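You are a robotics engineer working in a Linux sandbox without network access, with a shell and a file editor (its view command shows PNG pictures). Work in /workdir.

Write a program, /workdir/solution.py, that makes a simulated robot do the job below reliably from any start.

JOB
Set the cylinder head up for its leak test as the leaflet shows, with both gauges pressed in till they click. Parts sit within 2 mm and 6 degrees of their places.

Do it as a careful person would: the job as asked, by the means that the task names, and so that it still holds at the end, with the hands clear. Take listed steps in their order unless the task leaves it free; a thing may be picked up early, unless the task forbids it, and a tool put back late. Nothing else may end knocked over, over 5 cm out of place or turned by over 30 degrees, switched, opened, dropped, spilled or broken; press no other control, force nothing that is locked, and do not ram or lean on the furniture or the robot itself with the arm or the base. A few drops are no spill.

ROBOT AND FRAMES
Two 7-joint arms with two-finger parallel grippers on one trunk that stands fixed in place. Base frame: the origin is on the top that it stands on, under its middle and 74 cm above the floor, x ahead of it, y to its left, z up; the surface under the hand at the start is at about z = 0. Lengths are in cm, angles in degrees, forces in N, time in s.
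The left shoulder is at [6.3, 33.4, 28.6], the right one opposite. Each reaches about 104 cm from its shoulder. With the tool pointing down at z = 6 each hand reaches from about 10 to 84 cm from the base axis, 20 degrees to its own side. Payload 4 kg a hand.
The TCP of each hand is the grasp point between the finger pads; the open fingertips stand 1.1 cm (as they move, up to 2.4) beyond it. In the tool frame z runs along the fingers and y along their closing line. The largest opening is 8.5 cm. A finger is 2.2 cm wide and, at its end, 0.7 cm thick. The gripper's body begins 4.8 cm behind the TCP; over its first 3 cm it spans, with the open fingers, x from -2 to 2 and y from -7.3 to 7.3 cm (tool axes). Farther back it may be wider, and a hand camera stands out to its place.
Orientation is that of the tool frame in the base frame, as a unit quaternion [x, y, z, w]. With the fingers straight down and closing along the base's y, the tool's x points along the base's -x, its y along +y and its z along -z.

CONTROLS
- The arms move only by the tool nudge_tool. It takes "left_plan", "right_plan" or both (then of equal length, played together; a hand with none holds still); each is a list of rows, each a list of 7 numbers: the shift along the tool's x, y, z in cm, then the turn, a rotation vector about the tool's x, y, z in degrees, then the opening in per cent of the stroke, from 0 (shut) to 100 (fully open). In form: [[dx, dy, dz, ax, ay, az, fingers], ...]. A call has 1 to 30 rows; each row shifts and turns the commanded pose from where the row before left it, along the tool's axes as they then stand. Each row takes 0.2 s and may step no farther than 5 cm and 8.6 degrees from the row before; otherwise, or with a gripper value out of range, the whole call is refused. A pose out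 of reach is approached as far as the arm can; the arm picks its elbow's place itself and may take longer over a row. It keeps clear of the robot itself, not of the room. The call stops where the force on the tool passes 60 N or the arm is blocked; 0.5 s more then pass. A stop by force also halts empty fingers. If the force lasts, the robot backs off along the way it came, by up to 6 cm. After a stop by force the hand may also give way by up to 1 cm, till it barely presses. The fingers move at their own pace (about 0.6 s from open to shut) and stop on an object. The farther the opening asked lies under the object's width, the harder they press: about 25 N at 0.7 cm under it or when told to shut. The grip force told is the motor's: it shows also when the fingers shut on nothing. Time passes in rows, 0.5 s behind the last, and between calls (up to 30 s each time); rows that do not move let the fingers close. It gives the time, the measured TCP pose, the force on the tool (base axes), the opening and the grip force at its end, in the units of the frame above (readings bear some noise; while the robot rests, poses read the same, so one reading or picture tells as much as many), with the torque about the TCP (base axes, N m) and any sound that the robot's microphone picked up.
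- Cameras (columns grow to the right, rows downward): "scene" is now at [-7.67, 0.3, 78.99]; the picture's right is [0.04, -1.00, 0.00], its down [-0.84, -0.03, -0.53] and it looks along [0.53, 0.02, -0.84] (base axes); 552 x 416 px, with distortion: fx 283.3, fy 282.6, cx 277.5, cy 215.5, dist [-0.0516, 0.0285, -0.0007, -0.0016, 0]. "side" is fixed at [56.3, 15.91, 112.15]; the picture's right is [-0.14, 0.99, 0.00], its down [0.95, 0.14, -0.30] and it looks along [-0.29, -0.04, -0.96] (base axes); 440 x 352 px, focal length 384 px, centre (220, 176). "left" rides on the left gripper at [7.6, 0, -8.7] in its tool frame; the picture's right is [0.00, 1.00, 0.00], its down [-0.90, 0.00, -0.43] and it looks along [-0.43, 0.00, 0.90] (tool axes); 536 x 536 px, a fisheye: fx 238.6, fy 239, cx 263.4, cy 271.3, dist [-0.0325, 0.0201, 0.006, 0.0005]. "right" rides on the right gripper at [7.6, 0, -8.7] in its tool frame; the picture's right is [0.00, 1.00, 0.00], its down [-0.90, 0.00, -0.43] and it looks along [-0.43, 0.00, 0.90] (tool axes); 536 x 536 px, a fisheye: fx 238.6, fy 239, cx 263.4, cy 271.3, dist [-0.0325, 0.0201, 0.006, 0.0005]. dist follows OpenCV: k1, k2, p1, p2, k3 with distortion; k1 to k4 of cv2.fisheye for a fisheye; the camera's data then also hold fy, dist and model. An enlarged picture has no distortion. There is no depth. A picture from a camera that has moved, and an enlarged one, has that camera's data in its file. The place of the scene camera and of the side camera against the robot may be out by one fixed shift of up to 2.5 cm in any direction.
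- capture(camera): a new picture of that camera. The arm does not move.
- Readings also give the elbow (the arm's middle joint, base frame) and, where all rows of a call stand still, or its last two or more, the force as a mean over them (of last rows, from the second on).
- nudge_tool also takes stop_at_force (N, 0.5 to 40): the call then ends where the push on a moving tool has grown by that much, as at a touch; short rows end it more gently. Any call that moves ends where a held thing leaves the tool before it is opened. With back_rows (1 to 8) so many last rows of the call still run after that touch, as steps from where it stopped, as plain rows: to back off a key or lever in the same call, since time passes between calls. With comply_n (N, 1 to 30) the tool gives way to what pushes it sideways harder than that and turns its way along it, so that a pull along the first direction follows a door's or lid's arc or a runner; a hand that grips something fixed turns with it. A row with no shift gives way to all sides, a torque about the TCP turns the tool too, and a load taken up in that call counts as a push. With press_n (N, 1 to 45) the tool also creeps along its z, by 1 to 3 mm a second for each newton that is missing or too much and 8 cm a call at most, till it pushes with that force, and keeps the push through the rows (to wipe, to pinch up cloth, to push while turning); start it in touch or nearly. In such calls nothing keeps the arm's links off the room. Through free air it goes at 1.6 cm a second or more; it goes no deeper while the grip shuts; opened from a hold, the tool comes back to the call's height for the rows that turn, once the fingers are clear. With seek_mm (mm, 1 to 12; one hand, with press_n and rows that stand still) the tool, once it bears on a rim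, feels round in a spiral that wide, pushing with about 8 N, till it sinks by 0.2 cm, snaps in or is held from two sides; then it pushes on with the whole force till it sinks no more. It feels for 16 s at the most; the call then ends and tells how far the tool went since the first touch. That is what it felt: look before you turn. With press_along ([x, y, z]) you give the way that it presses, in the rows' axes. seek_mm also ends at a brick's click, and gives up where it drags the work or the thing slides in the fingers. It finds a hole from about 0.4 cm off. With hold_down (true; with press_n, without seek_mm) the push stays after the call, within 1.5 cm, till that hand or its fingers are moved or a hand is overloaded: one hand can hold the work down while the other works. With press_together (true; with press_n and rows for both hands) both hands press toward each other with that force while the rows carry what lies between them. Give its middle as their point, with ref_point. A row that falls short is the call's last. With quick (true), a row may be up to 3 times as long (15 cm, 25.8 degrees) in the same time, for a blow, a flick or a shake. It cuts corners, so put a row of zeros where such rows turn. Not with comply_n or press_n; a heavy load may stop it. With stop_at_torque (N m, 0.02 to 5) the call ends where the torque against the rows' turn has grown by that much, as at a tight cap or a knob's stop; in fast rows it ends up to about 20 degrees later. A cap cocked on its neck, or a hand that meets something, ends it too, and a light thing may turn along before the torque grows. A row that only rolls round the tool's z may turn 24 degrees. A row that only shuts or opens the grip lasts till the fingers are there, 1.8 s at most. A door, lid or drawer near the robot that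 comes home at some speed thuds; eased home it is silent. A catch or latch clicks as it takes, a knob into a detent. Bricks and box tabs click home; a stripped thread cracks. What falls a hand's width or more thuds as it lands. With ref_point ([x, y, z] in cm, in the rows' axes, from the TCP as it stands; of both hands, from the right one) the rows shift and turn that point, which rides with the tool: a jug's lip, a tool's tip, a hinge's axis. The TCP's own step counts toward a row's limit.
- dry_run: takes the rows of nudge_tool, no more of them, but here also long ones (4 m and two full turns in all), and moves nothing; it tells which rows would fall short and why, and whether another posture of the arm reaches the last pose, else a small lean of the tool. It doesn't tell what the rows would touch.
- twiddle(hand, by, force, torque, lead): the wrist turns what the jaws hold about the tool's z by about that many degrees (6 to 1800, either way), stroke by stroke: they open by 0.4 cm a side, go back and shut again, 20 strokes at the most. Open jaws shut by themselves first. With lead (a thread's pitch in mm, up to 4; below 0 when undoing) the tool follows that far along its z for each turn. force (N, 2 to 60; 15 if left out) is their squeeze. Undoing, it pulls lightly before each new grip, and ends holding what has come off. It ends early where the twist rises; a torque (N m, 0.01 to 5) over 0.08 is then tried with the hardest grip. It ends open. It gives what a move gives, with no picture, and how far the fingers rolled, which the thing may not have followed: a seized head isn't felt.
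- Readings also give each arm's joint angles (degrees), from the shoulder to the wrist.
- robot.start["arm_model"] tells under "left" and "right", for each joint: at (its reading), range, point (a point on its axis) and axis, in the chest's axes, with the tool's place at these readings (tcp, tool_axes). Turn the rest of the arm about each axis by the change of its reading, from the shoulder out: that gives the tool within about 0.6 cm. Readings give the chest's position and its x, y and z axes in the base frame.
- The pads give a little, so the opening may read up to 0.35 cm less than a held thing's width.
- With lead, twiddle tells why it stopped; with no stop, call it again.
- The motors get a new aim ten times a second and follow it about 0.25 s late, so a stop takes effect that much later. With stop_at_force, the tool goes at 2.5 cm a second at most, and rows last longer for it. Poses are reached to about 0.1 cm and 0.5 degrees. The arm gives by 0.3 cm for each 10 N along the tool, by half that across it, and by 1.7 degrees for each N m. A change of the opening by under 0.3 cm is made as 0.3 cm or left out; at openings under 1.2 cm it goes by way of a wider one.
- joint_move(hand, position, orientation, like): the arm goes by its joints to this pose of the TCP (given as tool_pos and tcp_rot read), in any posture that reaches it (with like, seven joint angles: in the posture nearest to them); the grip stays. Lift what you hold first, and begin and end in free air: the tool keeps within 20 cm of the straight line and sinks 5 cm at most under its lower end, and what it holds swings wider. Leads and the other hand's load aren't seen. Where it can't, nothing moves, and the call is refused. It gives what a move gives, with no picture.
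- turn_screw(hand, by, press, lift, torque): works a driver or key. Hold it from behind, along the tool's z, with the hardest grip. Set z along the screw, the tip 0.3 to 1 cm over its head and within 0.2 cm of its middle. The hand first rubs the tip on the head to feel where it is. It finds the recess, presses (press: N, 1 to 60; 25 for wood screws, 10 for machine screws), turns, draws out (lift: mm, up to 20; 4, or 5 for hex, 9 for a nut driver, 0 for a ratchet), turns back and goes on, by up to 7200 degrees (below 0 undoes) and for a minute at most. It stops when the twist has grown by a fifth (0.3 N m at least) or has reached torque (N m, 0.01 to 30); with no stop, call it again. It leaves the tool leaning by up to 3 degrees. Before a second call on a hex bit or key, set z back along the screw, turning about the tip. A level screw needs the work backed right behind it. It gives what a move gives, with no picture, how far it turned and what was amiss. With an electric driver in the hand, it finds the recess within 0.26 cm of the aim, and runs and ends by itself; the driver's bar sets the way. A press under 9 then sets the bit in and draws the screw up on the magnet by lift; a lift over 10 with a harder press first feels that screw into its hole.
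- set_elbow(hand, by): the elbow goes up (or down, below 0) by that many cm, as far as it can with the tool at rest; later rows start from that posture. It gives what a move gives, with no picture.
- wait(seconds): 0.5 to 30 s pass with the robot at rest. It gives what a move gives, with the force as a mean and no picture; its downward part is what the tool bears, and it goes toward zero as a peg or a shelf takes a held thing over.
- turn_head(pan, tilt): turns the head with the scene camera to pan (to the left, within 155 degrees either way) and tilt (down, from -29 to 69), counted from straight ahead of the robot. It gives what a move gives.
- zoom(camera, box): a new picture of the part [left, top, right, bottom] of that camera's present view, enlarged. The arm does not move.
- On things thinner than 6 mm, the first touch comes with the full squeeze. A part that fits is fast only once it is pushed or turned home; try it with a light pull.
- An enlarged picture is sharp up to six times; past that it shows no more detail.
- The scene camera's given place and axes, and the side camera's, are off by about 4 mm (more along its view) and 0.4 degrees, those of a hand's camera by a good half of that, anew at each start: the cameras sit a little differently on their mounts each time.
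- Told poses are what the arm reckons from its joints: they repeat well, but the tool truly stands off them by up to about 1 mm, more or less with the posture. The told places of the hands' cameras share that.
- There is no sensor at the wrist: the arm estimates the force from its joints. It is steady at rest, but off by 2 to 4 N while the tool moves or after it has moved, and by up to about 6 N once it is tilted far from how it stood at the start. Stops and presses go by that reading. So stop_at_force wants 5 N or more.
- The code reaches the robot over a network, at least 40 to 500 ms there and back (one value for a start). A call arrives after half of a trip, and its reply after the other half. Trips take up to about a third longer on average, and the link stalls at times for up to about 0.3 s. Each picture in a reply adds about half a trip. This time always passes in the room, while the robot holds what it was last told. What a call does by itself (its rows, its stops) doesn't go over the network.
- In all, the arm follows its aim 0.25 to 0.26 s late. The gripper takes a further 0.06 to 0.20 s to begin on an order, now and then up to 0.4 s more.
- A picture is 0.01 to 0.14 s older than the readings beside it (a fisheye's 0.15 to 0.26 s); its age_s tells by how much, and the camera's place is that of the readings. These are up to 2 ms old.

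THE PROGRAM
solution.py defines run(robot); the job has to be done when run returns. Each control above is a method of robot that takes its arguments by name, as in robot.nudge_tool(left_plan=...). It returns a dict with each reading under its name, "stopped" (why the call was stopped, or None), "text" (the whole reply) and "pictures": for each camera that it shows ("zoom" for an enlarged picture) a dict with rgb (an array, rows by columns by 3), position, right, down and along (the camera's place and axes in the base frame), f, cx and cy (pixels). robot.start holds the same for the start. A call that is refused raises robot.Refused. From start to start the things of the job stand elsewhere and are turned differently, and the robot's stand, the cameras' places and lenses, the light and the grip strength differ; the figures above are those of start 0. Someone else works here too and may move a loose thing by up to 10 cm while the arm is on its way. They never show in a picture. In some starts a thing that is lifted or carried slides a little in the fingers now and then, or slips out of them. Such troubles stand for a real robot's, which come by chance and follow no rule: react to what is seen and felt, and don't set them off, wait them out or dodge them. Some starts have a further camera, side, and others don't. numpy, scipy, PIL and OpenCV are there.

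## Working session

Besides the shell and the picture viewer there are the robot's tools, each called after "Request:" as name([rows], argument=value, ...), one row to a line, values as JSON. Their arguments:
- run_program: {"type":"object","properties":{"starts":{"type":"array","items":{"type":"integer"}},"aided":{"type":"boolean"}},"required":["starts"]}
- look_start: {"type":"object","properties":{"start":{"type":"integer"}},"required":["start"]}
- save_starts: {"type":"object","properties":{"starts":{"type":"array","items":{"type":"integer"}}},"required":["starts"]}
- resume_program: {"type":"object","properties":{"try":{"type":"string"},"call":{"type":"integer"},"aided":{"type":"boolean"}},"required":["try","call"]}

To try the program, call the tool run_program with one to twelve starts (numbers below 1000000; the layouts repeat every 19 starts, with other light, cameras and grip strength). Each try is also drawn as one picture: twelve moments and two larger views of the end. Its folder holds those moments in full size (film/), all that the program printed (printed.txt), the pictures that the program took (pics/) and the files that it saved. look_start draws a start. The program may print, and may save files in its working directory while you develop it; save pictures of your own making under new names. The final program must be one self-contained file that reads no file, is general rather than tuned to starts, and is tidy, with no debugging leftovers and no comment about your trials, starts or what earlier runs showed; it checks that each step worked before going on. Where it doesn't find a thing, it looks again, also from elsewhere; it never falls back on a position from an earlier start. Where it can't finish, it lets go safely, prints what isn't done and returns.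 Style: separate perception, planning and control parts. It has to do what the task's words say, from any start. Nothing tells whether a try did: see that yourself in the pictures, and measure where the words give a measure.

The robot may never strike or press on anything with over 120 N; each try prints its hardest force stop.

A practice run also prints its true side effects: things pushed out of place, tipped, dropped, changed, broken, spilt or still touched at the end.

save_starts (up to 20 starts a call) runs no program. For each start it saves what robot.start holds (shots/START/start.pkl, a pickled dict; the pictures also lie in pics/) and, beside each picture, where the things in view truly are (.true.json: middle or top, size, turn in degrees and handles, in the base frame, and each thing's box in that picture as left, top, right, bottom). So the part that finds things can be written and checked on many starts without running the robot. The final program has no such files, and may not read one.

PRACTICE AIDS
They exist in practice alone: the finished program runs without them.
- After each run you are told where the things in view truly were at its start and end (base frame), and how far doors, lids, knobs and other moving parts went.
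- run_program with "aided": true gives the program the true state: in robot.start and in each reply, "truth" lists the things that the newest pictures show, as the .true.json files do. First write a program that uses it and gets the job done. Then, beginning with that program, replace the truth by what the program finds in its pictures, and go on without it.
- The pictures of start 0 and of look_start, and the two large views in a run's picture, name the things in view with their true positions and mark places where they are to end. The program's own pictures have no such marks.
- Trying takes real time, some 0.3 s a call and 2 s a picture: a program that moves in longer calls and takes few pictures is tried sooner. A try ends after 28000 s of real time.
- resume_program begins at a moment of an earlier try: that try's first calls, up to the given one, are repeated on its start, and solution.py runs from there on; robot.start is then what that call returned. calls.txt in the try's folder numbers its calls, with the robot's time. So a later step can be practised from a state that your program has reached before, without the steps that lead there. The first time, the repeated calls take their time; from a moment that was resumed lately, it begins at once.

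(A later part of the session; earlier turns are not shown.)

View /workdir/tmp/m466.png

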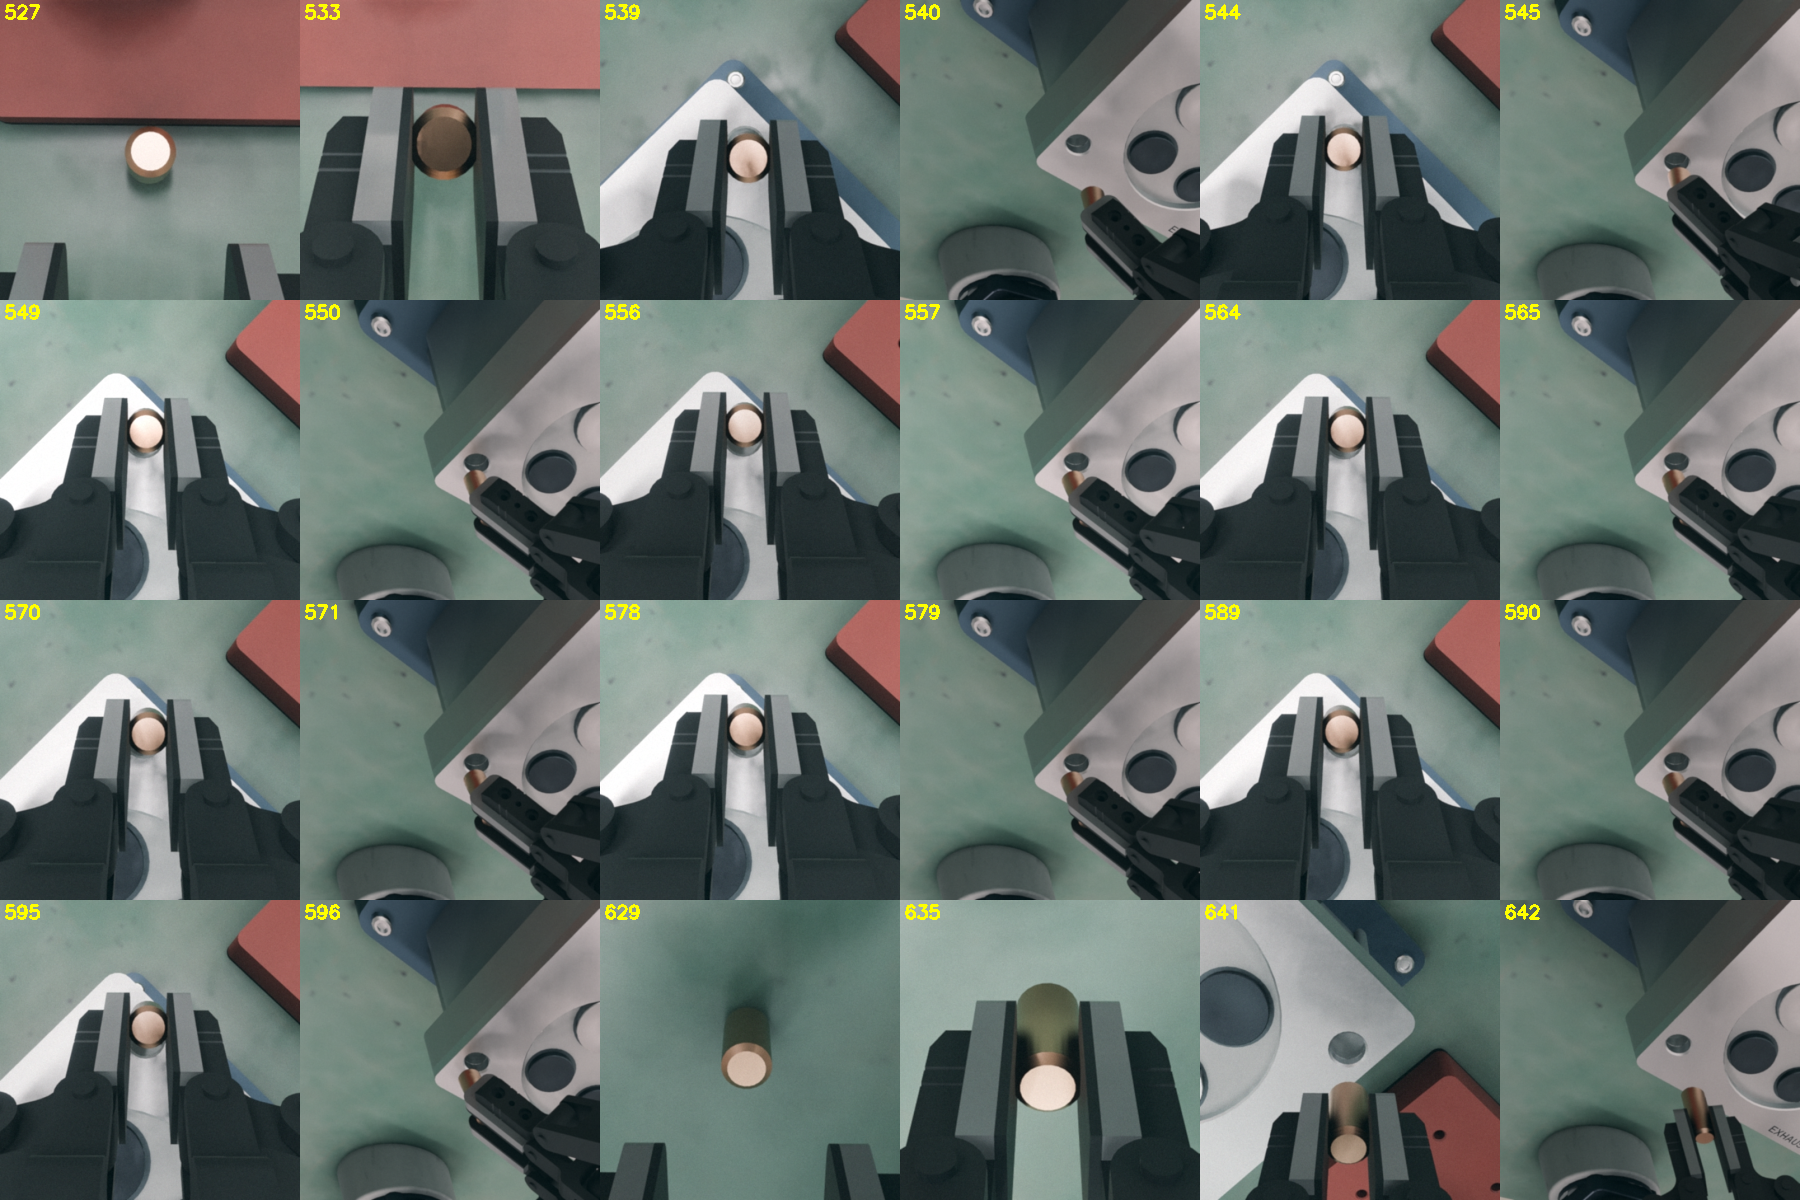

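Request:
run_program(starts=[70313,123457,250001,388888,512345,777001,904411])

```text
start 70313: the program ran to its end; ended at 1152 s after 625 calls; force stops 0; side effects: none; picture: runs/032_start70313/film.png
truly, at the start (base frame, cm): intake valve middle [22.4, 36.7, 4.8], turned -90.0 degrees; intake valve middle [28.4, 31.5, 4.8], turned -90.0 degrees; intake valve middle [22.4, 26.3, 4.8], turned -90.0 degrees; intake valve middle [29.0, 17.5, 0.9], turned 92.0 degrees; exhaust valve middle [41.5, 37.1, 0.8], turned -93.0 degrees; exhaust valve middle [22.4, 31.5, 4.8], turned -90.0 degrees; exhaust valve middle [28.4, 26.3, 4.8], turned -90.0 degrees; exhaust valve middle [22.4, 21.1, 4.8], turned -90.0 degrees; deck dowel middle [19.8, -38.7, 1.3], turned 149.0 degrees; deck dowel middle [43.4, -30.5, 1.3], turned -36.0 degrees; test plate middle [35.5, -31.5, 3.7], turned -90.0 degrees; vacuum gauge middle [24.5, -32.5, 2.7], turned -90.0 degrees; vacuum gauge middle [24.5, -40.0, 2.7], turned -90.0 degrees; test head middle [27.5, 0.0, 5.3], turned -90.0 degrees; leak test leaflet middle [55.2, 7.2, 13.3], turned -91.0 degrees; gauge board middle [31.5, -31.5, 0.7], turned -90.0 degrees
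truly, at the end (base frame, cm): intake valve middle [29.6, 3.4, 6.0], turned -135.0 degrees; intake valve middle [29.6, -3.5, 6.0], turned -137.0 degrees; intake valve middle [29.6, -7.6, 6.0], turned -180.0 degrees; intake valve middle [29.6, 7.6, 6.0], turned -20.0 degrees; exhaust valve middle [25.5, 7.6, 6.0], turned -10.0 degrees; exhaust valve middle [25.4, 3.5, 6.0], turned -129.0 degrees; exhaust valve middle [25.5, -3.5, 6.0], turned -143.0 degrees; exhaust valve middle [25.4, -7.6, 6.0], turned -105.0 degrees; deck dowel middle [23.5, 11.4, 10.9], turned 118.0 degrees; deck dowel middle [31.5, -11.4, 10.9], turned -12.0 degrees; test plate middle [27.5, -0.1, 12.9], turned -90.0 degrees; vacuum gauge middle [27.4, -6.3, 14.1], turned -95.0 degrees; vacuum gauge middle [27.5, 6.1, 14.1], turned 32.0 degrees
The head is set up for its leak test.

start 123457: the program ran to its end; ended at 978 s after 592 calls; force stops 0; side effects: none; picture: runs/032_start123457/film.png
truly, at the start (base frame, cm): intake valve middle [33.4, 41.2, 4.8], turned -96.0 degrees; intake valve middle [38.8, 35.4, 4.8], turned -96.0 degrees; intake valve middle [32.3, 30.8, 4.8], turned -96.0 degrees; intake valve middle [42.5, 24.8, 2.6], turned -20.0 degrees; exhaust valve middle [39.4, 40.5, 4.8], turned -96.0 degrees; exhaust valve middle [32.9, 36.0, 4.8], turned -96.0 degrees; exhaust valve middle [38.3, 30.2, 4.8], turned -96.0 degrees; exhaust valve middle [31.8, 25.6, 4.8], turned -96.0 degrees; deck dowel middle [47.8, -11.8, 1.3], turned 24.0 degrees; deck dowel middle [29.6, -22.8, 1.7], turned -109.0 degrees; test plate middle [44.7, -35.0, 3.6], turned -153.0 degrees; vacuum gauge middle [27.5, -29.0, 2.7], turned -109.0 degrees; vacuum gauge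 middle [25.1, -36.1, 2.7], turned -109.0 degrees; leak test leaflet middle [61.2, 3.7, 13.3], turned -92.0 degrees; test head middle [32.5, 5.0, 5.3], turned -90.0 degrees; gauge board middle [34.5, -30.3, 0.7], turned -109.0 degrees
truly, at the end (base frame, cm): intake valve middle [34.6, 8.5, 6.0], turned -146.0 degrees; intake valve middle [34.5, 1.5, 6.0], turned -145.0 degrees; intake valve middle [34.5, -2.5, 6.0], turned -154.0 degrees; intake valve middle [34.6, 12.6, 6.0], turned 67.0 degrees; exhaust valve middle [30.5, 12.6, 6.0], turned -152.0 degrees; exhaust valve middle [30.4, 8.4, 6.0], turned -146.0 degrees; exhaust valve middle [30.5, 1.6, 6.0], turned -143.0 degrees; exhaust valve middle [30.5, -2.6, 6.0], turned -138.0 degrees; deck dowel middle [28.5, 16.4, 10.9], turned 99.0 degrees; deck dowel middle [36.5, -6.4, 10.9], turned -79.0 degrees; test plate middle [32.5, 5.0, 12.9], turned -90.0 degrees; vacuum gauge middle [32.5, 11.2, 14.1], turned -108.0 degrees; vacuum gauge middle [32.5, -1.2, 14.1], turned -90.0 degrees
The head is set up for its leak test.

start 250001: the program ran to its end; ended at 1305 s after 657 calls; force stops 0; side effects: none; picture: runs/032_start250001/film.png
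truly, at the start (base frame, cm): intake valve middle [31.0, 41.8, 4.8], turned -90.0 degrees; intake valve middle [37.0, 36.6, 4.8], turned -90.0 degrees; intake valve middle [31.0, 31.4, 4.8], turned -90.0 degrees; intake valve middle [33.0, 23.3, 4.4], turned -14.0 degrees; exhaust valve middle [41.4, 39.7, 0.8], turned -180.0 degrees; exhaust valve middle [31.0, 36.6, 4.8], turned -90.0 degrees; exhaust valve middle [40.8, 32.9, 3.4], turned -144.0 degrees; exhaust valve middle [27.0, 24.7, 0.8], turned -168.0 degrees; deck dowel middle [29.6, -15.8, 1.7], turned -91.0 degrees; deck dowel middle [29.5, -20.3, 1.7], turned -91.0 degrees; test plate middle [48.4, -32.0, 3.5], turned -27.0 degrees; vacuum gauge middle [29.4, -26.8, 2.7], turned -91.0 degrees; vacuum gauge middle [25.3, -40.2, 2.3], turned 126.0 degrees; test head middle [32.5, 5.0, 5.3], turned -90.0 degrees; valve board middle [34.0, 34.0, 1.7], turned -90.0 degrees; gauge board middle [36.4, -25.9, 0.7], turned -91.0 degrees
truly, at the end (base frame, cm): intake valve middle [34.5, 8.5, 6.0], turned -146.0 degrees; intake valve middle [34.5, 1.5, 6.0], turned -155.0 degrees; intake valve middle [34.5, -2.5, 6.0], turned -135.0 degrees; intake valve middle [34.6, 12.5, 6.0], turned -35.0 degrees; exhaust valve middle [30.5, 12.5, 6.0], turned 123.0 degrees; exhaust valve middle [30.4, -2.6, 6.0], turned -169.0 degrees; exhaust valve middle [30.4, 1.5, 6.0], turned -106.0 degrees; exhaust valve middle [30.4, 8.4, 6.0], turned -42.0 degrees; deck dowel middle [36.5, -6.4, 10.9], turned -101.0 degrees; deck dowel middle [28.5, 16.4, 10.9], turned -56.0 degrees; test plate middle [32.5, 5.0, 12.9], turned 90.0 degrees; vacuum gauge middle [32.5, -1.2, 14.1], turned -100.0 degrees; vacuum gauge middle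 [32.6, 11.2, 14.1], turned 80.0 degrees
The head is set up for its leak test.

start 388888: the program ran to its end; ended at 1570 s after 733 calls; force stops 0; side effects: none; picture: runs/032_start388888/film.png
truly, at the start (base frame, cm): intake valve middle [31.0, 41.8, 4.8], turned -90.0 degrees; intake valve middle [37.0, 36.6, 4.8], turned -90.0 degrees; intake valve middle [31.0, 31.4, 4.8], turned -90.0 degrees; intake valve middle [37.0, 26.2, 4.8], turned -90.0 degrees; exhaust valve middle [37.0, 41.8, 4.8], turned -90.0 degrees; exhaust valve middle [22.7, 39.3, 0.8], turned -53.0 degrees; exhaust valve middle [41.5, 48.5, 0.8], turned 1.0 degrees; exhaust valve middle [25.4, 27.0, 4.4], turned 7.0 degrees; deck dowel middle [38.6, -12.0, 1.3], turned 129.0 degrees; deck dowel middle [28.7, -11.2, 0.6], turned 180.0 degrees; test plate middle [43.0, -28.0, 3.6], turned -42.0 degrees; vacuum gauge middle [24.9, -44.0, 2.1], turned 150.0 degrees; vacuum gauge middle [24.9, -35.2, 2.7], turned -93.0 degrees; test head middle [32.5, 5.0, 5.3], turned -90.0 degrees; valve board middle [34.0, 34.0, 1.7], turned -90.0 degrees; leak test leaflet middle [62.0, 13.7, 13.3], turned -88.0 degrees
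truly, at the end (base frame, cm): intake valve middle [34.6, 12.5, 6.0], turned -134.0 degrees; intake valve middle [34.5, 8.4, 6.0], turned -150.0 degrees; intake valve middle [34.5, 1.5, 6.0], turned -136.0 degrees; intake valve middle [34.5, -2.5, 6.0], turned -117.0 degrees; exhaust valve middle [30.4, -2.5, 6.0], turned -179.0 degrees; exhaust valve middle [30.4, 8.5, 6.0], turned -43.0 degrees; exhaust valve middle [30.5, 12.6, 6.0], turned -22.0 degrees; exhaust valve middle [30.5, 1.5, 6.0], turned 41.0 degrees; deck dowel middle [36.5, -6.4, 10.9], turned 142.0 degrees; deck dowel middle [28.5, 16.4, 10.9], turned 25.0 degrees; test plate middle [32.5, 5.0, 12.9], turned 90.0 degrees; vacuum gauge middle [32.5, 11.2, 14.1], turned 39.0 degrees; vacuum gauge middle [32.5, -1.2, 14.1], turned -44.0 degrees
The head is set up for its leak test.

start 512345: the program ran to its end; ended at 1081 s after 613 calls; force stops 0; side effects: none; picture: runs/032_start512345/film.png
truly, at the start (base frame, cm): intake valve middle [30.5, 39.7, 4.4], turned 44.0 degrees; intake valve middle [32.0, 31.6, 4.8], turned -90.0 degrees; intake valve middle [26.0, 26.4, 4.8], turned -90.0 degrees; intake valve middle [32.0, 21.2, 4.8], turned -90.0 degrees; exhaust valve middle [21.9, 35.5, 0.8], turned -172.0 degrees; exhaust valve middle [26.0, 31.6, 4.8], turned -90.0 degrees; exhaust valve middle [36.7, 28.7, 2.5], turned -135.0 degrees; exhaust valve middle [27.2, 17.7, 3.4], turned -19.0 degrees; deck dowel middle [25.2, -46.0, 1.3], turned -84.0 degrees; deck dowel middle [24.0, -16.8, 1.3], turned -147.0 degrees; test plate middle [35.5, -31.5, 3.7], turned -90.0 degrees; vacuum gauge middle [24.5, -32.5, 2.7], turned -90.0 degrees; vacuum gauge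 middle [24.5, -40.0, 2.7], turned -90.0 degrees; leak test leaflet middle [55.2, 5.9, 13.3], turned -89.0 degrees; test head middle [27.5, 0.0, 5.3], turned -90.0 degrees; valve board middle [29.0, 29.0, 1.7], turned -90.0 degrees
truly, at the end (base frame, cm): intake valve middle [29.5, 7.6, 6.0], turned -17.0 degrees; intake valve middle [29.6, -7.6, 6.0], turned -138.0 degrees; intake valve middle [29.5, -3.5, 6.0], turned -164.0 degrees; intake valve middle [29.6, 3.5, 6.0], turned -119.0 degrees; exhaust valve middle [25.5, 7.5, 6.0], turned -38.0 degrees; exhaust valve middle [25.5, -7.6, 6.0], turned -132.0 degrees; exhaust valve middle [25.4, 3.5, 6.0], turned -24.0 degrees; exhaust valve middle [25.5, -3.5, 6.0], turned -135.0 degrees; deck dowel middle [31.5, -11.4, 10.9], turned -33.0 degrees; deck dowel middle [23.5, 11.4, 10.9], turned -146.0 degrees; test plate middle [27.5, -0.1, 12.9], turned -90.0 degrees; vacuum gauge middle [27.5, -6.3, 14.1], turned -101.0 degrees; vacuum gauge middle [27.6, 6.1, 14.1], turned -102.0 degrees
The head is set up for its leak test.

start 777001: the program ran to its end; ended at 1521 s after 729 calls; force stops 0; side effects: none; picture: runs/032_start777001/film.png
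truly, at the start (base frame, cm): intake valve middle [31.0, 41.8, 4.8], turned -90.0 degrees; intake valve middle [37.0, 36.6, 4.8], turned -90.0 degrees; intake valve middle [31.0, 31.4, 4.8], turned -90.0 degrees; intake valve middle [37.0, 26.2, 4.8], turned -90.0 degrees; exhaust valve middle [37.0, 41.8, 4.8], turned -90.0 degrees; exhaust valve middle [22.7, 39.3, 0.8], turned -53.0 degrees; exhaust valve middle [41.6, 48.5, 0.8], turned 1.0 degrees; exhaust valve middle [25.4, 27.0, 4.4], turned 7.0 degrees; deck dowel middle [38.6, -12.0, 1.3], turned 129.0 degrees; deck dowel middle [28.7, -11.2, 0.6], turned 180.0 degrees; test plate middle [43.0, -28.0, 3.6], turned -42.0 degrees; vacuum gauge middle [24.9, -44.0, 2.1], turned 149.0 degrees; vacuum gauge middle [24.9, -35.2, 2.7], turned -93.0 degrees; test head middle [32.5, 5.0, 5.3], turned -90.0 degrees; valve board middle [34.0, 34.0, 1.7], turned -90.0 degrees; leak test leaflet middle [62.1, 13.6, 13.3], turned -88.0 degrees
truly, at the end (base frame, cm): 
The head is set up for its leak test.

start 904411: the program ran to its end; ended at 1771 s after 844 calls; force stops 0; side effects: none; picture: runs/032_start904411/film.png
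truly, at the start (base frame, cm): intake valve middle [21.0, 41.8, 4.8], turned -90.0 degrees; intake valve middle [27.0, 36.6, 4.8], turned -90.0 degrees; intake valve middle [15.7, 28.9, 0.9], turned 26.0 degrees; intake valve middle [31.8, 26.8, 2.6], turned -141.0 degrees; exhaust valve middle [27.0, 41.8, 4.8], turned -90.0 degrees; exhaust valve middle [21.0, 36.6, 4.8], turned -90.0 degrees; exhaust valve middle [27.0, 31.4, 4.8], turned -90.0 degrees; exhaust valve middle [15.0, 32.1, 2.1], turned 140.0 degrees; deck dowel middle [18.4, -17.4, 1.7], turned -92.0 degrees; deck dowel middle [25.6, -11.6, 1.3], turned 55.0 degrees; test plate middle [32.4, -37.7, 3.7], turned -62.0 degrees; vacuum gauge middle [17.9, -28.3, 2.7], turned -92.0 degrees; vacuum gauge middle [16.2, -41.4, 2.3], turned 136.0 degrees; leak test leaflet middle [50.7, 16.8, 13.3], turned -91.0 degrees; test head middle [22.5, 5.0, 5.3], turned -90.0 degrees; valve board middle [24.0, 34.0, 1.7], turned -90.0 degrees
truly, at the end (base frame, cm): intake valve middle [24.6, -2.6, 6.0], turned -119.0 degrees; intake valve middle [24.6, 1.5, 6.0], turned -135.0 degrees; intake valve middle [24.6, 12.5, 6.0], turned -46.0 degrees; intake valve middle [24.5, 8.5, 6.0], turned -57.0 degrees; exhaust valve middle [20.5, -2.6, 6.0], turned -114.0 degrees; exhaust valve middle [20.4, 1.5, 6.0], turned -126.0 degrees; exhaust valve middle [20.4, 8.4, 6.0], turned -146.0 degrees; exhaust valve middle [20.5, 12.5, 6.0], turned -164.0 degrees; deck dowel middle [26.5, -6.4, 10.9], turned -92.0 degrees; deck dowel middle [18.5, 16.4, 10.9], turned 100.0 degrees; test plate middle [22.5, 5.0, 12.9], turned 90.0 degrees; vacuum gauge middle [22.6, -1.2, 14.1], turned -117.0 degrees; vacuum gauge middle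 [22.5, 11.2, 14.1], turned 123.0 degrees
Setback: the left arm did not arrive: stopped (left hand): the held thing left the tool; the commanded pose is now the measured one
Setback: the intake valve slipped out
Setback: the left arm did not arrive: stopped (left hand): the held thing left the tool; the commanded pose is now the measured one
Setback: the intake valve slipped out
Setback: the intake valve is not where it was
The head is set up for its leak test.
```

View /workdir/runs/032_start777001/film.png

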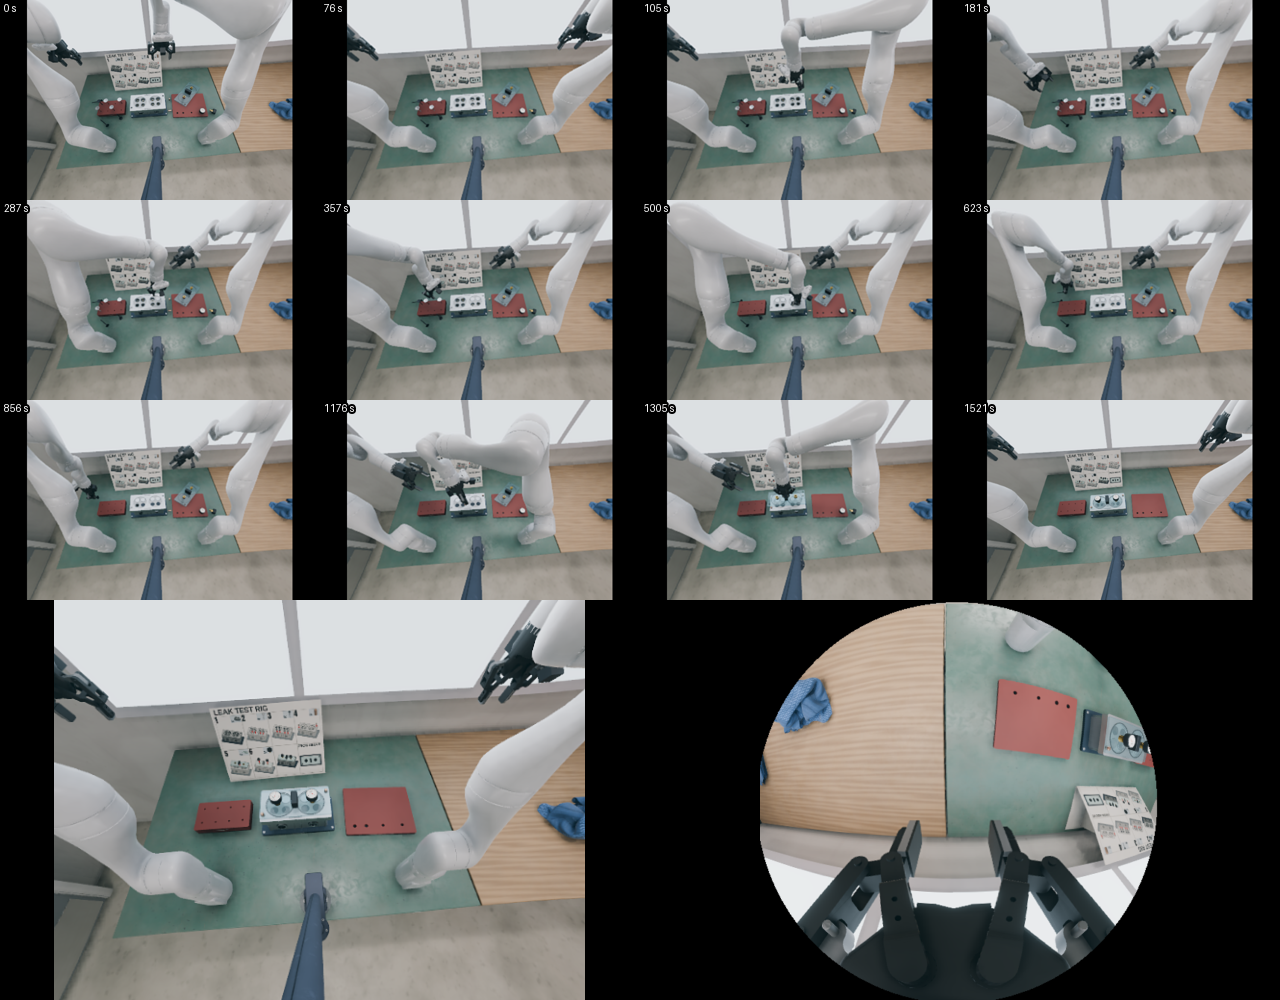

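```bash
cd /workdir && ls runs/032_start777001/film; ls runs/032_start777001/pics | grep png | tail -14 | tr '\n' ' '; python - <<'E'
import cv2,numpy as np,glob
fs=sorted(glob.glob('runs/032_start777001/pics/*_zoom.png'))[-24:]
ims=[]
for f in fs:
    im=cv2.imread(f)
    s=300/max(im.shape[:2]); im=cv2.resize(im,None,fx=s,fy=s,interpolation=cv2.INTER_AREA)
    c=np.zeros((300,300,3),np.uint8); c[:im.shape[0],:im.shape[1]]=im
    cv2.putText(c,f.split('/')[-1][:3],(4,18),0,0.6,(0,255,255),2); ims.append(c)
rows=[np.hstack(ims[i:i+6]) for i in range(0,24,6)]
cv2.imwrite('tmp/m777.png',np.vstack(rows))
E
```

```text
00_0s.png
01_76s.png
02_105s.png
03_181s.png
04_287s.png
05_357s.png
06_500s.png
07_623s.png
08_856s.png
09_1176s.png
10_1305s.png
11_1521s.png
724_zoom.png 725_zoom.png 728_zoom.png 738_zoom.png 739_zoom.png 744_zoom.png 751_zoom.png 757_zoom.png 758_zoom.png 762_zoom.png 763_zoom.png 766_zoom.png 775_zoom.png 776_zoom.png 
```

View /workdir/tmp/m777.png

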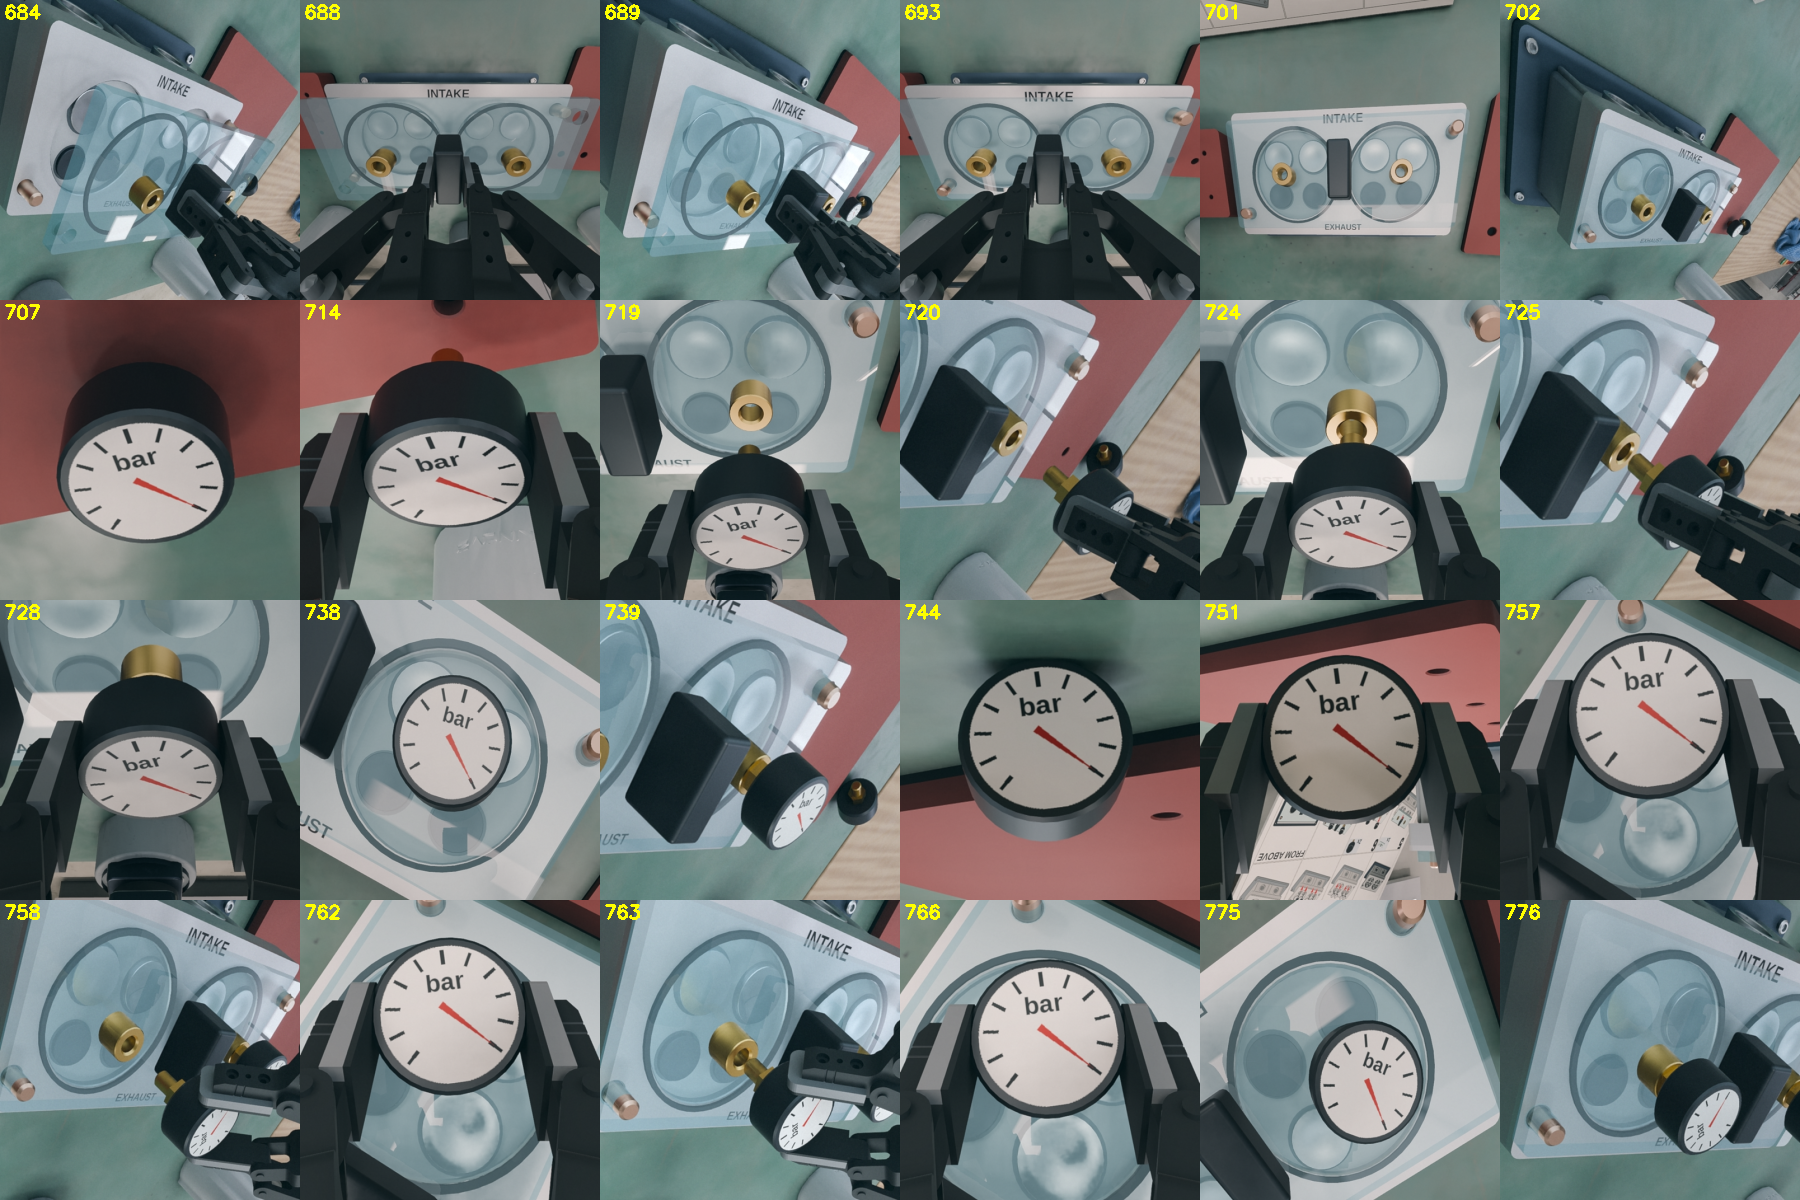

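Request:
run_program(starts=[31350,64525,98213,140508,222228,333342,445577])

```text
start 31350: the program ran to its end; ended at 1382 s after 679 calls; force stops 0; side effects: none; picture: runs/033_start31350/film.png
truly, at the start (base frame, cm): intake valve middle [26.7, 40.7, 0.9], turned -180.0 degrees; intake valve middle [37.0, 36.6, 4.8], turned -90.0 degrees; intake valve middle [25.3, 32.0, 0.9], turned -135.0 degrees; intake valve middle [35.4, 21.7, 2.5], turned -110.0 degrees; exhaust valve middle [37.0, 41.8, 4.8], turned -90.0 degrees; exhaust valve middle [31.0, 36.6, 4.8], turned -90.0 degrees; exhaust valve middle [42.5, 33.4, 0.8], turned 175.0 degrees; exhaust valve middle [31.0, 26.2, 4.8], turned -90.0 degrees; deck dowel middle [29.1, -22.8, 1.7], turned -45.0 degrees; deck dowel middle [35.1, -11.7, 1.3], turned 124.0 degrees; test plate middle [47.0, -23.4, 3.6], turned -168.0 degrees; vacuum gauge middle [29.4, -29.4, 2.7], turned -87.0 degrees; vacuum gauge middle [25.2, -41.3, 2.3], turned -4.0 degrees; test head middle [32.5, 5.0, 5.3], turned -90.0 degrees; valve board middle [34.0, 34.0, 1.7], turned -90.0 degrees; leak test leaflet middle [60.3, 10.2, 13.3], turned -92.0 degrees
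truly, at the end (base frame, cm): intake valve middle [34.6, 12.5, 6.0], turned -39.0 degrees; intake valve middle [34.6, -2.6, 6.0], turned -149.0 degrees; intake valve middle [34.5, 8.4, 6.0], turned 0.0 degrees; intake valve middle [34.5, 1.5, 6.0], turned 110.0 degrees; exhaust valve middle [30.5, 8.4, 6.0], turned -149.0 degrees; exhaust valve middle [30.4, 1.5, 6.0], turned -153.0 degrees; exhaust valve middle [30.5, 12.5, 6.0], turned -52.0 degrees; exhaust valve middle [30.4, -2.6, 6.0], turned -124.0 degrees; deck dowel middle [36.5, -6.4, 10.9], turned -31.0 degrees; deck dowel middle [28.5, 16.4, 10.9], turned 151.0 degrees; test plate middle [32.4, 5.0, 12.9], turned -90.0 degrees; vacuum gauge middle [32.4, -1.2, 14.1], turned -94.0 degrees; vacuum gauge middle [32.4, 11.2, 14.1], turned 27.0 degrees
The head is set up for its leak test.

start 64525: the program ran to its end; ended at 1317 s after 621 calls; force stops 0; side effects: none; picture: runs/033_start64525/film.png
truly, at the start (base frame, cm): intake valve middle [23.0, 52.4, 4.8], turned -87.0 degrees; intake valve middle [29.2, 47.5, 4.8], turned -87.0 degrees; intake valve middle [23.5, 42.0, 4.8], turned -87.0 degrees; intake valve middle [33.9, 36.9, 2.6], turned 174.0 degrees; exhaust valve middle [28.9, 52.7, 4.8], turned -87.0 degrees; exhaust valve middle [23.2, 47.2, 4.8], turned -87.0 degrees; exhaust valve middle [29.5, 42.3, 4.8], turned -87.0 degrees; exhaust valve middle [18.1, 35.0, 4.4], turned 55.0 degrees; deck dowel middle [24.9, -1.6, 1.3], turned 161.0 degrees; deck dowel middle [28.0, -15.4, 1.7], turned -81.0 degrees; test plate middle [42.8, -29.1, 3.7], turned -82.0 degrees; vacuum gauge middle [29.0, -21.8, 2.7], turned -81.0 degrees; vacuum gauge middle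 [30.2, -29.2, 2.7], turned -81.0 degrees; test head middle [27.5, 15.0, 5.3], turned -90.0 degrees; leak test leaflet middle [56.3, 21.5, 13.3], turned -92.0 degrees; gauge board middle [35.8, -19.8, 0.7], turned -81.0 degrees
truly, at the end (base frame, cm): intake valve middle [29.6, 7.5, 6.0], turned 150.0 degrees; intake valve middle [29.5, 11.5, 6.0], turned -157.0 degrees; intake valve middle [29.5, 18.4, 6.0], turned -136.0 degrees; intake valve middle [29.6, 22.6, 6.0], turned -106.0 degrees; exhaust valve middle [25.4, 7.5, 6.0], turned 166.0 degrees; exhaust valve middle [25.4, 11.5, 6.0], turned -145.0 degrees; exhaust valve middle [25.5, 18.5, 6.0], turned -112.0 degrees; exhaust valve middle [25.5, 22.6, 6.0], turned 31.0 degrees; deck dowel middle [23.5, 26.4, 10.9], turned -169.0 degrees; deck dowel middle [31.5, 3.6, 10.9], turned -67.0 degrees; test plate middle [27.5, 15.1, 12.9], turned -90.0 degrees; vacuum gauge middle [27.5, 8.9, 14.1], turned -43.0 degrees; vacuum gauge middle [27.5, 21.3, 14.1], turned 58.0 degrees
The head is set up for its leak test.

start 98213: the program ran to its end; ended at 1108 s after 628 calls; force stops 0; side effects: none; picture: runs/033_start98213/film.png
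truly, at the start (base frame, cm): intake valve middle [22.9, 49.6, 3.4], turned 6.0 degrees; intake valve middle [30.6, 39.5, 4.8], turned -103.0 degrees; intake valve middle [23.6, 35.8, 4.8], turned -103.0 degrees; intake valve middle [28.2, 29.4, 4.8], turned -103.0 degrees; exhaust valve middle [31.2, 50.6, 0.8], turned -143.0 degrees; exhaust valve middle [24.8, 40.9, 4.8], turned -103.0 degrees; exhaust valve middle [29.4, 34.5, 4.8], turned -103.0 degrees; exhaust valve middle [22.4, 30.8, 4.8], turned -103.0 degrees; deck dowel middle [19.6, -36.4, 1.3], turned 30.0 degrees; deck dowel middle [43.2, -17.6, 1.3], turned -166.0 degrees; test plate middle [35.1, -19.7, 3.7], turned -89.0 degrees; vacuum gauge middle [24.1, -20.8, 2.7], turned -89.0 degrees; vacuum gauge middle [24.2, -28.3, 2.7], turned -89.0 degrees; test head middle [27.5, 10.0, 5.3], turned -90.0 degrees; leak test leaflet middle [56.5, 20.2, 13.3], turned -89.0 degrees; gauge board middle [31.1, -19.7, 0.7], turned -89.0 degrees
truly, at the end (base frame, cm): intake valve middle [29.6, 13.5, 6.0], turned -92.0 degrees; intake valve middle [29.6, 6.5, 6.0], turned -164.0 degrees; intake valve middle [29.6, 2.4, 6.0], turned -123.0 degrees; intake valve middle [29.5, 17.5, 6.0], turned -120.0 degrees; exhaust valve middle [25.4, 17.6, 6.0], turned -7.0 degrees; exhaust valve middle [25.5, 13.4, 6.0], turned -144.0 degrees; exhaust valve middle [25.4, 6.5, 6.0], turned -156.0 degrees; exhaust valve middle [25.5, 2.4, 6.0], turned -163.0 degrees; deck dowel middle [31.5, -1.4, 10.9], turned 132.0 degrees; deck dowel middle [23.5, 21.4, 10.9], turned -61.0 degrees; test plate middle [27.5, 9.9, 12.9], turned -90.0 degrees; vacuum gauge middle [27.5, 3.7, 14.1], turned -97.0 degrees; vacuum gauge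 middle [27.5, 16.1, 14.1], turned -125.0 degrees
Setback: the intake valve slipped out
The head is set up for its leak test.

start 140508: the simulator could not run this start; take another

start 222228: the program ran to its end; ended at 1382 s after 674 calls; force stops 0; side effects: none; picture: runs/033_start222228/film.png
truly, at the start (base frame, cm): intake valve middle [20.2, 35.3, 0.9], turned 179.0 degrees; intake valve middle [30.6, 31.4, 4.8], turned -95.0 degrees; intake valve middle [24.2, 26.7, 4.8], turned -95.0 degrees; intake valve middle [29.7, 21.0, 4.8], turned -95.0 degrees; exhaust valve middle [31.1, 36.5, 4.8], turned -95.0 degrees; exhaust valve middle [24.7, 31.9, 4.8], turned -95.0 degrees; exhaust valve middle [30.2, 26.2, 4.8], turned -95.0 degrees; exhaust valve middle [19.3, 19.9, 0.8], turned 27.0 degrees; deck dowel middle [21.9, -23.9, 1.7], turned -88.0 degrees; deck dowel middle [22.0, -28.4, 1.7], turned -88.0 degrees; test plate middle [41.1, -34.5, 3.5], turned 103.0 degrees; vacuum gauge middle [22.2, -34.9, 2.7], turned -88.0 degrees; vacuum gauge middle [22.4, -42.4, 2.7], turned -88.0 degrees; test head middle [27.5, 0.0, 5.3], turned -90.0 degrees; valve board middle [27.4, 29.0, 1.7], turned -95.0 degrees; leak test leaflet middle [55.1, 7.3, 13.3], turned -94.0 degrees
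truly, at the end (base frame, cm): intake valve middle [29.6, 7.6, 6.0], turned -93.0 degrees; intake valve middle [29.5, 3.5, 6.0], turned -149.0 degrees; intake valve middle [29.5, -3.5, 6.0], turned -164.0 degrees; intake valve middle [29.6, -7.5, 6.0], turned -131.0 degrees; exhaust valve middle [25.4, 3.5, 6.0], turned -152.0 degrees; exhaust valve middle [25.5, -3.5, 6.0], turned -112.0 degrees; exhaust valve middle [25.4, -7.6, 6.0], turned -106.0 degrees; exhaust valve middle [25.4, 7.6, 6.0], turned -7.0 degrees; deck dowel middle [31.5, -11.4, 10.9], turned -74.0 degrees; deck dowel middle [23.5, 11.4, 10.9], turned -148.0 degrees; test plate middle [27.5, 0.0, 12.9], turned 90.0 degrees; vacuum gauge middle [27.5, -6.2, 14.1], turned -97.0 degrees; vacuum gauge middle [27.5, 6.2, 14.1], turned -63.0 degrees
The head is set up for its leak test.

start 333342: the program ran to its end; ended at 1213 s after 588 calls; force stops 0; side effects: none; picture: runs/033_start333342/film.png
truly, at the start (base frame, cm): intake valve middle [27.2, 49.2, 4.8], turned -101.0 degrees; intake valve middle [37.3, 43.8, 2.5], turned -73.0 degrees; intake valve middle [25.2, 39.0, 4.8], turned -101.0 degrees; intake valve middle [30.6, 28.8, 3.1], turned -16.0 degrees; exhaust valve middle [37.3, 49.3, 0.8], turned -158.0 degrees; exhaust valve middle [26.2, 44.1, 4.8], turned -101.0 degrees; exhaust valve middle [34.3, 37.4, 4.4], turned 29.0 degrees; exhaust valve middle [24.2, 33.8, 4.8], turned -101.0 degrees; deck dowel middle [32.1, -36.3, 1.3], turned -93.0 degrees; deck dowel middle [34.8, -6.5, 1.3], turned -177.0 degrees; test plate middle [35.5, -21.5, 3.7], turned -90.0 degrees; vacuum gauge middle [24.5, -22.5, 2.7], turned -90.0 degrees; vacuum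 gauge middle [19.9, -33.5, 2.3], turned -127.0 degrees; test head middle [27.5, 10.0, 5.3], turned -90.0 degrees; leak test leaflet middle [55.5, 20.5, 13.3], turned -85.0 degrees; gauge board middle [31.5, -21.5, 0.7], turned -90.0 degrees
truly, at the end (base frame, cm): intake valve middle [29.6, 6.6, 6.0], turned -179.0 degrees; intake valve middle [29.6, 17.5, 6.0], turned 34.0 degrees; intake valve middle [29.6, 2.4, 6.0], turned -136.0 degrees; intake valve middle [29.6, 13.5, 6.0], turned 100.0 degrees; exhaust valve middle [25.4, 17.5, 6.0], turned -42.0 degrees; exhaust valve middle [25.5, 6.6, 6.0], turned -172.0 degrees; exhaust valve middle [25.5, 13.5, 6.0], turned -24.0 degrees; exhaust valve middle [25.5, 2.5, 6.0], turned -128.0 degrees; deck dowel middle [31.5, -1.4, 10.9], turned -19.0 degrees; deck dowel middle [23.5, 21.4, 10.9], turned -146.0 degrees; test plate middle [27.4, 10.0, 12.9], turned -90.0 degrees; vacuum gauge middle [27.4, 3.8, 14.1], turned -25.0 degrees; vacuum gauge middle [27.5, 16.2, 14.1], turned 23.0 degrees
The head is set up for its leak test.

start 445577: the program ran to its end; ended at 1088 s after 604 calls; force stops 0; side effects: none; picture: runs/033_start445577/film.png
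truly, at the start (base frame, cm): intake valve middle [27.2, 37.9, 4.8], turned -93.0 degrees; intake valve middle [32.9, 32.3, 4.8], turned -93.0 degrees; intake valve middle [26.6, 27.5, 4.8], turned -93.0 degrees; intake valve middle [32.3, 22.0, 4.8], turned -93.0 degrees; exhaust valve middle [33.2, 37.5, 4.8], turned -93.0 degrees; exhaust valve middle [26.9, 32.7, 4.8], turned -93.0 degrees; exhaust valve middle [32.6, 27.1, 4.8], turned -93.0 degrees; exhaust valve middle [26.3, 22.3, 4.8], turned -93.0 degrees; deck dowel middle [23.3, -22.1, 1.7], turned -89.0 degrees; deck dowel middle [23.3, -26.6, 1.7], turned -89.0 degrees; test plate middle [38.9, -33.7, 3.7], turned -59.0 degrees; vacuum gauge middle [23.5, -33.1, 2.7], turned -89.0 degrees; vacuum gauge middle [20.9, -46.3, 2.3], turned -18.0 degrees; leak test leaflet middle [56.4, 4.3, 13.3], turned -89.0 degrees; valve board middle [29.7, 29.9, 1.7], turned -93.0 degrees; test head middle [27.5, 0.0, 5.3], turned -90.0 degrees
truly, at the end (base frame, cm): intake valve middle [29.5, -7.6, 6.0], turned -164.0 degrees; intake valve middle [29.5, -3.5, 6.0], turned -172.0 degrees; intake valve middle [29.6, 3.5, 6.0], turned -118.0 degrees; intake valve middle [29.5, 7.5, 6.0], turned -129.0 degrees; exhaust valve middle [25.4, -7.6, 6.0], turned -178.0 degrees; exhaust valve middle [25.4, -3.5, 6.0], turned -164.0 degrees; exhaust valve middle [25.5, 3.4, 6.0], turned -136.0 degrees; exhaust valve middle [25.5, 7.6, 6.0], turned -130.0 degrees; deck dowel middle [31.5, -11.4, 10.9], turned -102.0 degrees; deck dowel middle [23.5, 11.4, 10.9], turned -149.0 degrees; test plate middle [27.5, 0.0, 12.9], turned 90.0 degrees; vacuum gauge middle [27.5, -6.2, 14.1], turned -92.0 degrees; vacuum gauge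 middle [27.5, 6.2, 14.1], turned 16.0 degrees
The head is set up for its leak test.
```

```bash
cd /workdir && ls -la --time-style=full-iso runs | grep 03[23]_; ls -la --time-style=full-iso runs/033_start140508 2>&1 | head; for d in runs/033_*; do echo $d $(stat -c %y $d/calls.txt 2>/dev/null) $(tail -1 $d/calls.txt 2>/dev/null); done; uptime; df -h /workdir | tail -1; free -g | head -2; ps aux --sort=-%cpu | head -5 | cut -c1-200
```

```text
drwxr-xr-x   4 agent agent  4096 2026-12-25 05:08:35.612932890 +0000 032_start123457
drwxr-xr-x   4 agent agent  4096 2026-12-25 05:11:35.948924791 +0000 032_start250001
drwxr-xr-x   4 agent agent  4096 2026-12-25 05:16:12.288912381 +0000 032_start388888
drwxr-xr-x   4 agent agent  4096 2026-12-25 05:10:16.608928354 +0000 032_start512345
drwxr-xr-x   4 agent agent  4096 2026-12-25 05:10:57.828926503 +0000 032_start70313
drwxr-xr-x   4 agent agent  4096 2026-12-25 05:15:27.824914378 +0000 032_start777001
drwxr-xr-x   4 agent agent  4096 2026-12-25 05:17:25.704909084 +0000 032_start904411
drwxr-xr-x   4 agent agent  4096 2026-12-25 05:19:22.932903820 +0000 033_start140508
drwxr-xr-x   4 agent agent  4096 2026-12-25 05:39:50.948848671 +0000 033_start222228
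drwxr-xr-x   4 agent agent  4096 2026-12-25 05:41:00.812845533 +0000 033_start31350
drwxr-xr-x   4 agent agent  4096 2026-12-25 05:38:56.408851120 +0000 033_start333342
drwxr-xr-x   4 agent agent  4096 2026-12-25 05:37:36.508854708 +0000 033_start445577
drwxr-xr-x   4 agent agent  4096 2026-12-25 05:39:38.456849232 +0000 033_start64525
drwxr-xr-x   4 agent agent  4096 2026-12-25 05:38:56.496851116 +0000 033_start98213
total 148
drwxr-xr-x   4 agent agent   4096 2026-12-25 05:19:22.932903820 +0000 .
drwxr-xr-x 138 agent agent   4096 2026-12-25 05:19:51.528902535 +0000 ..
drwxr-xr-x   2 agent agent  20480 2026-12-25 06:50:15.276395510 +0000 .link
drwxr-xr-x   2 agent agent   4096 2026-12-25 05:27:22.307999686 +0000 pics
-rw-r--r--   1 agent agent   1025 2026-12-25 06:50:15.260658962 +0000 printed.txt
-rw-r--r--   1 agent agent 114006 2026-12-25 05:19:22.449522681 +0000 solution.py
runs/033_start140508
runs/033_start222228 1970-01-01 00:00:00.000000000 +0000 673 1382.0 s wait
runs/033_start31350 1970-01-01 00:00:00.000000000 +0000 678 1382.0 s wait
runs/033_start333342 1970-01-01 00:00:00.000000000 +0000 588 1212.9 s wait
runs/033_start445577 1970-01-01 00:00:00.000000000 +0000 604 1088.1 s wait
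runs/033_start64525 1970-01-01 00:00:00.000000000 +0000 621 1317.3 s wait
runs/033_start98213 1970-01-01 00:00:00.000000000 +0000 628 1108.0 s wait
 06:51:29 up 17:44,  0 users,  load average: 0.84, 0.99, 1.00
/dev/vda        252G   27G   55G  33% /
               total        used        free      shared  buff/cache   available
Mem:               3           0           2           0           1           3
USER       PID %CPU %MEM    VSZ   RSS TTY      STAT START   TIME COMMAND
root         1  0.8  0.3  67460 14252 ?        S<Ll Dec24   9:19 /process_api --firecracker-init --addr 0.0.0.0:2024 --max-ws-buffer-size 32768 --block-local-connections --log-vsock-port 5002 --contro
root      4870  0.7  0.0      0     0 ?        I    Dec24   6:36 [kdamond.0]
root        52  0.7  0.0      0     0 ?        S    Dec24   7:52 [kswapd0]
```

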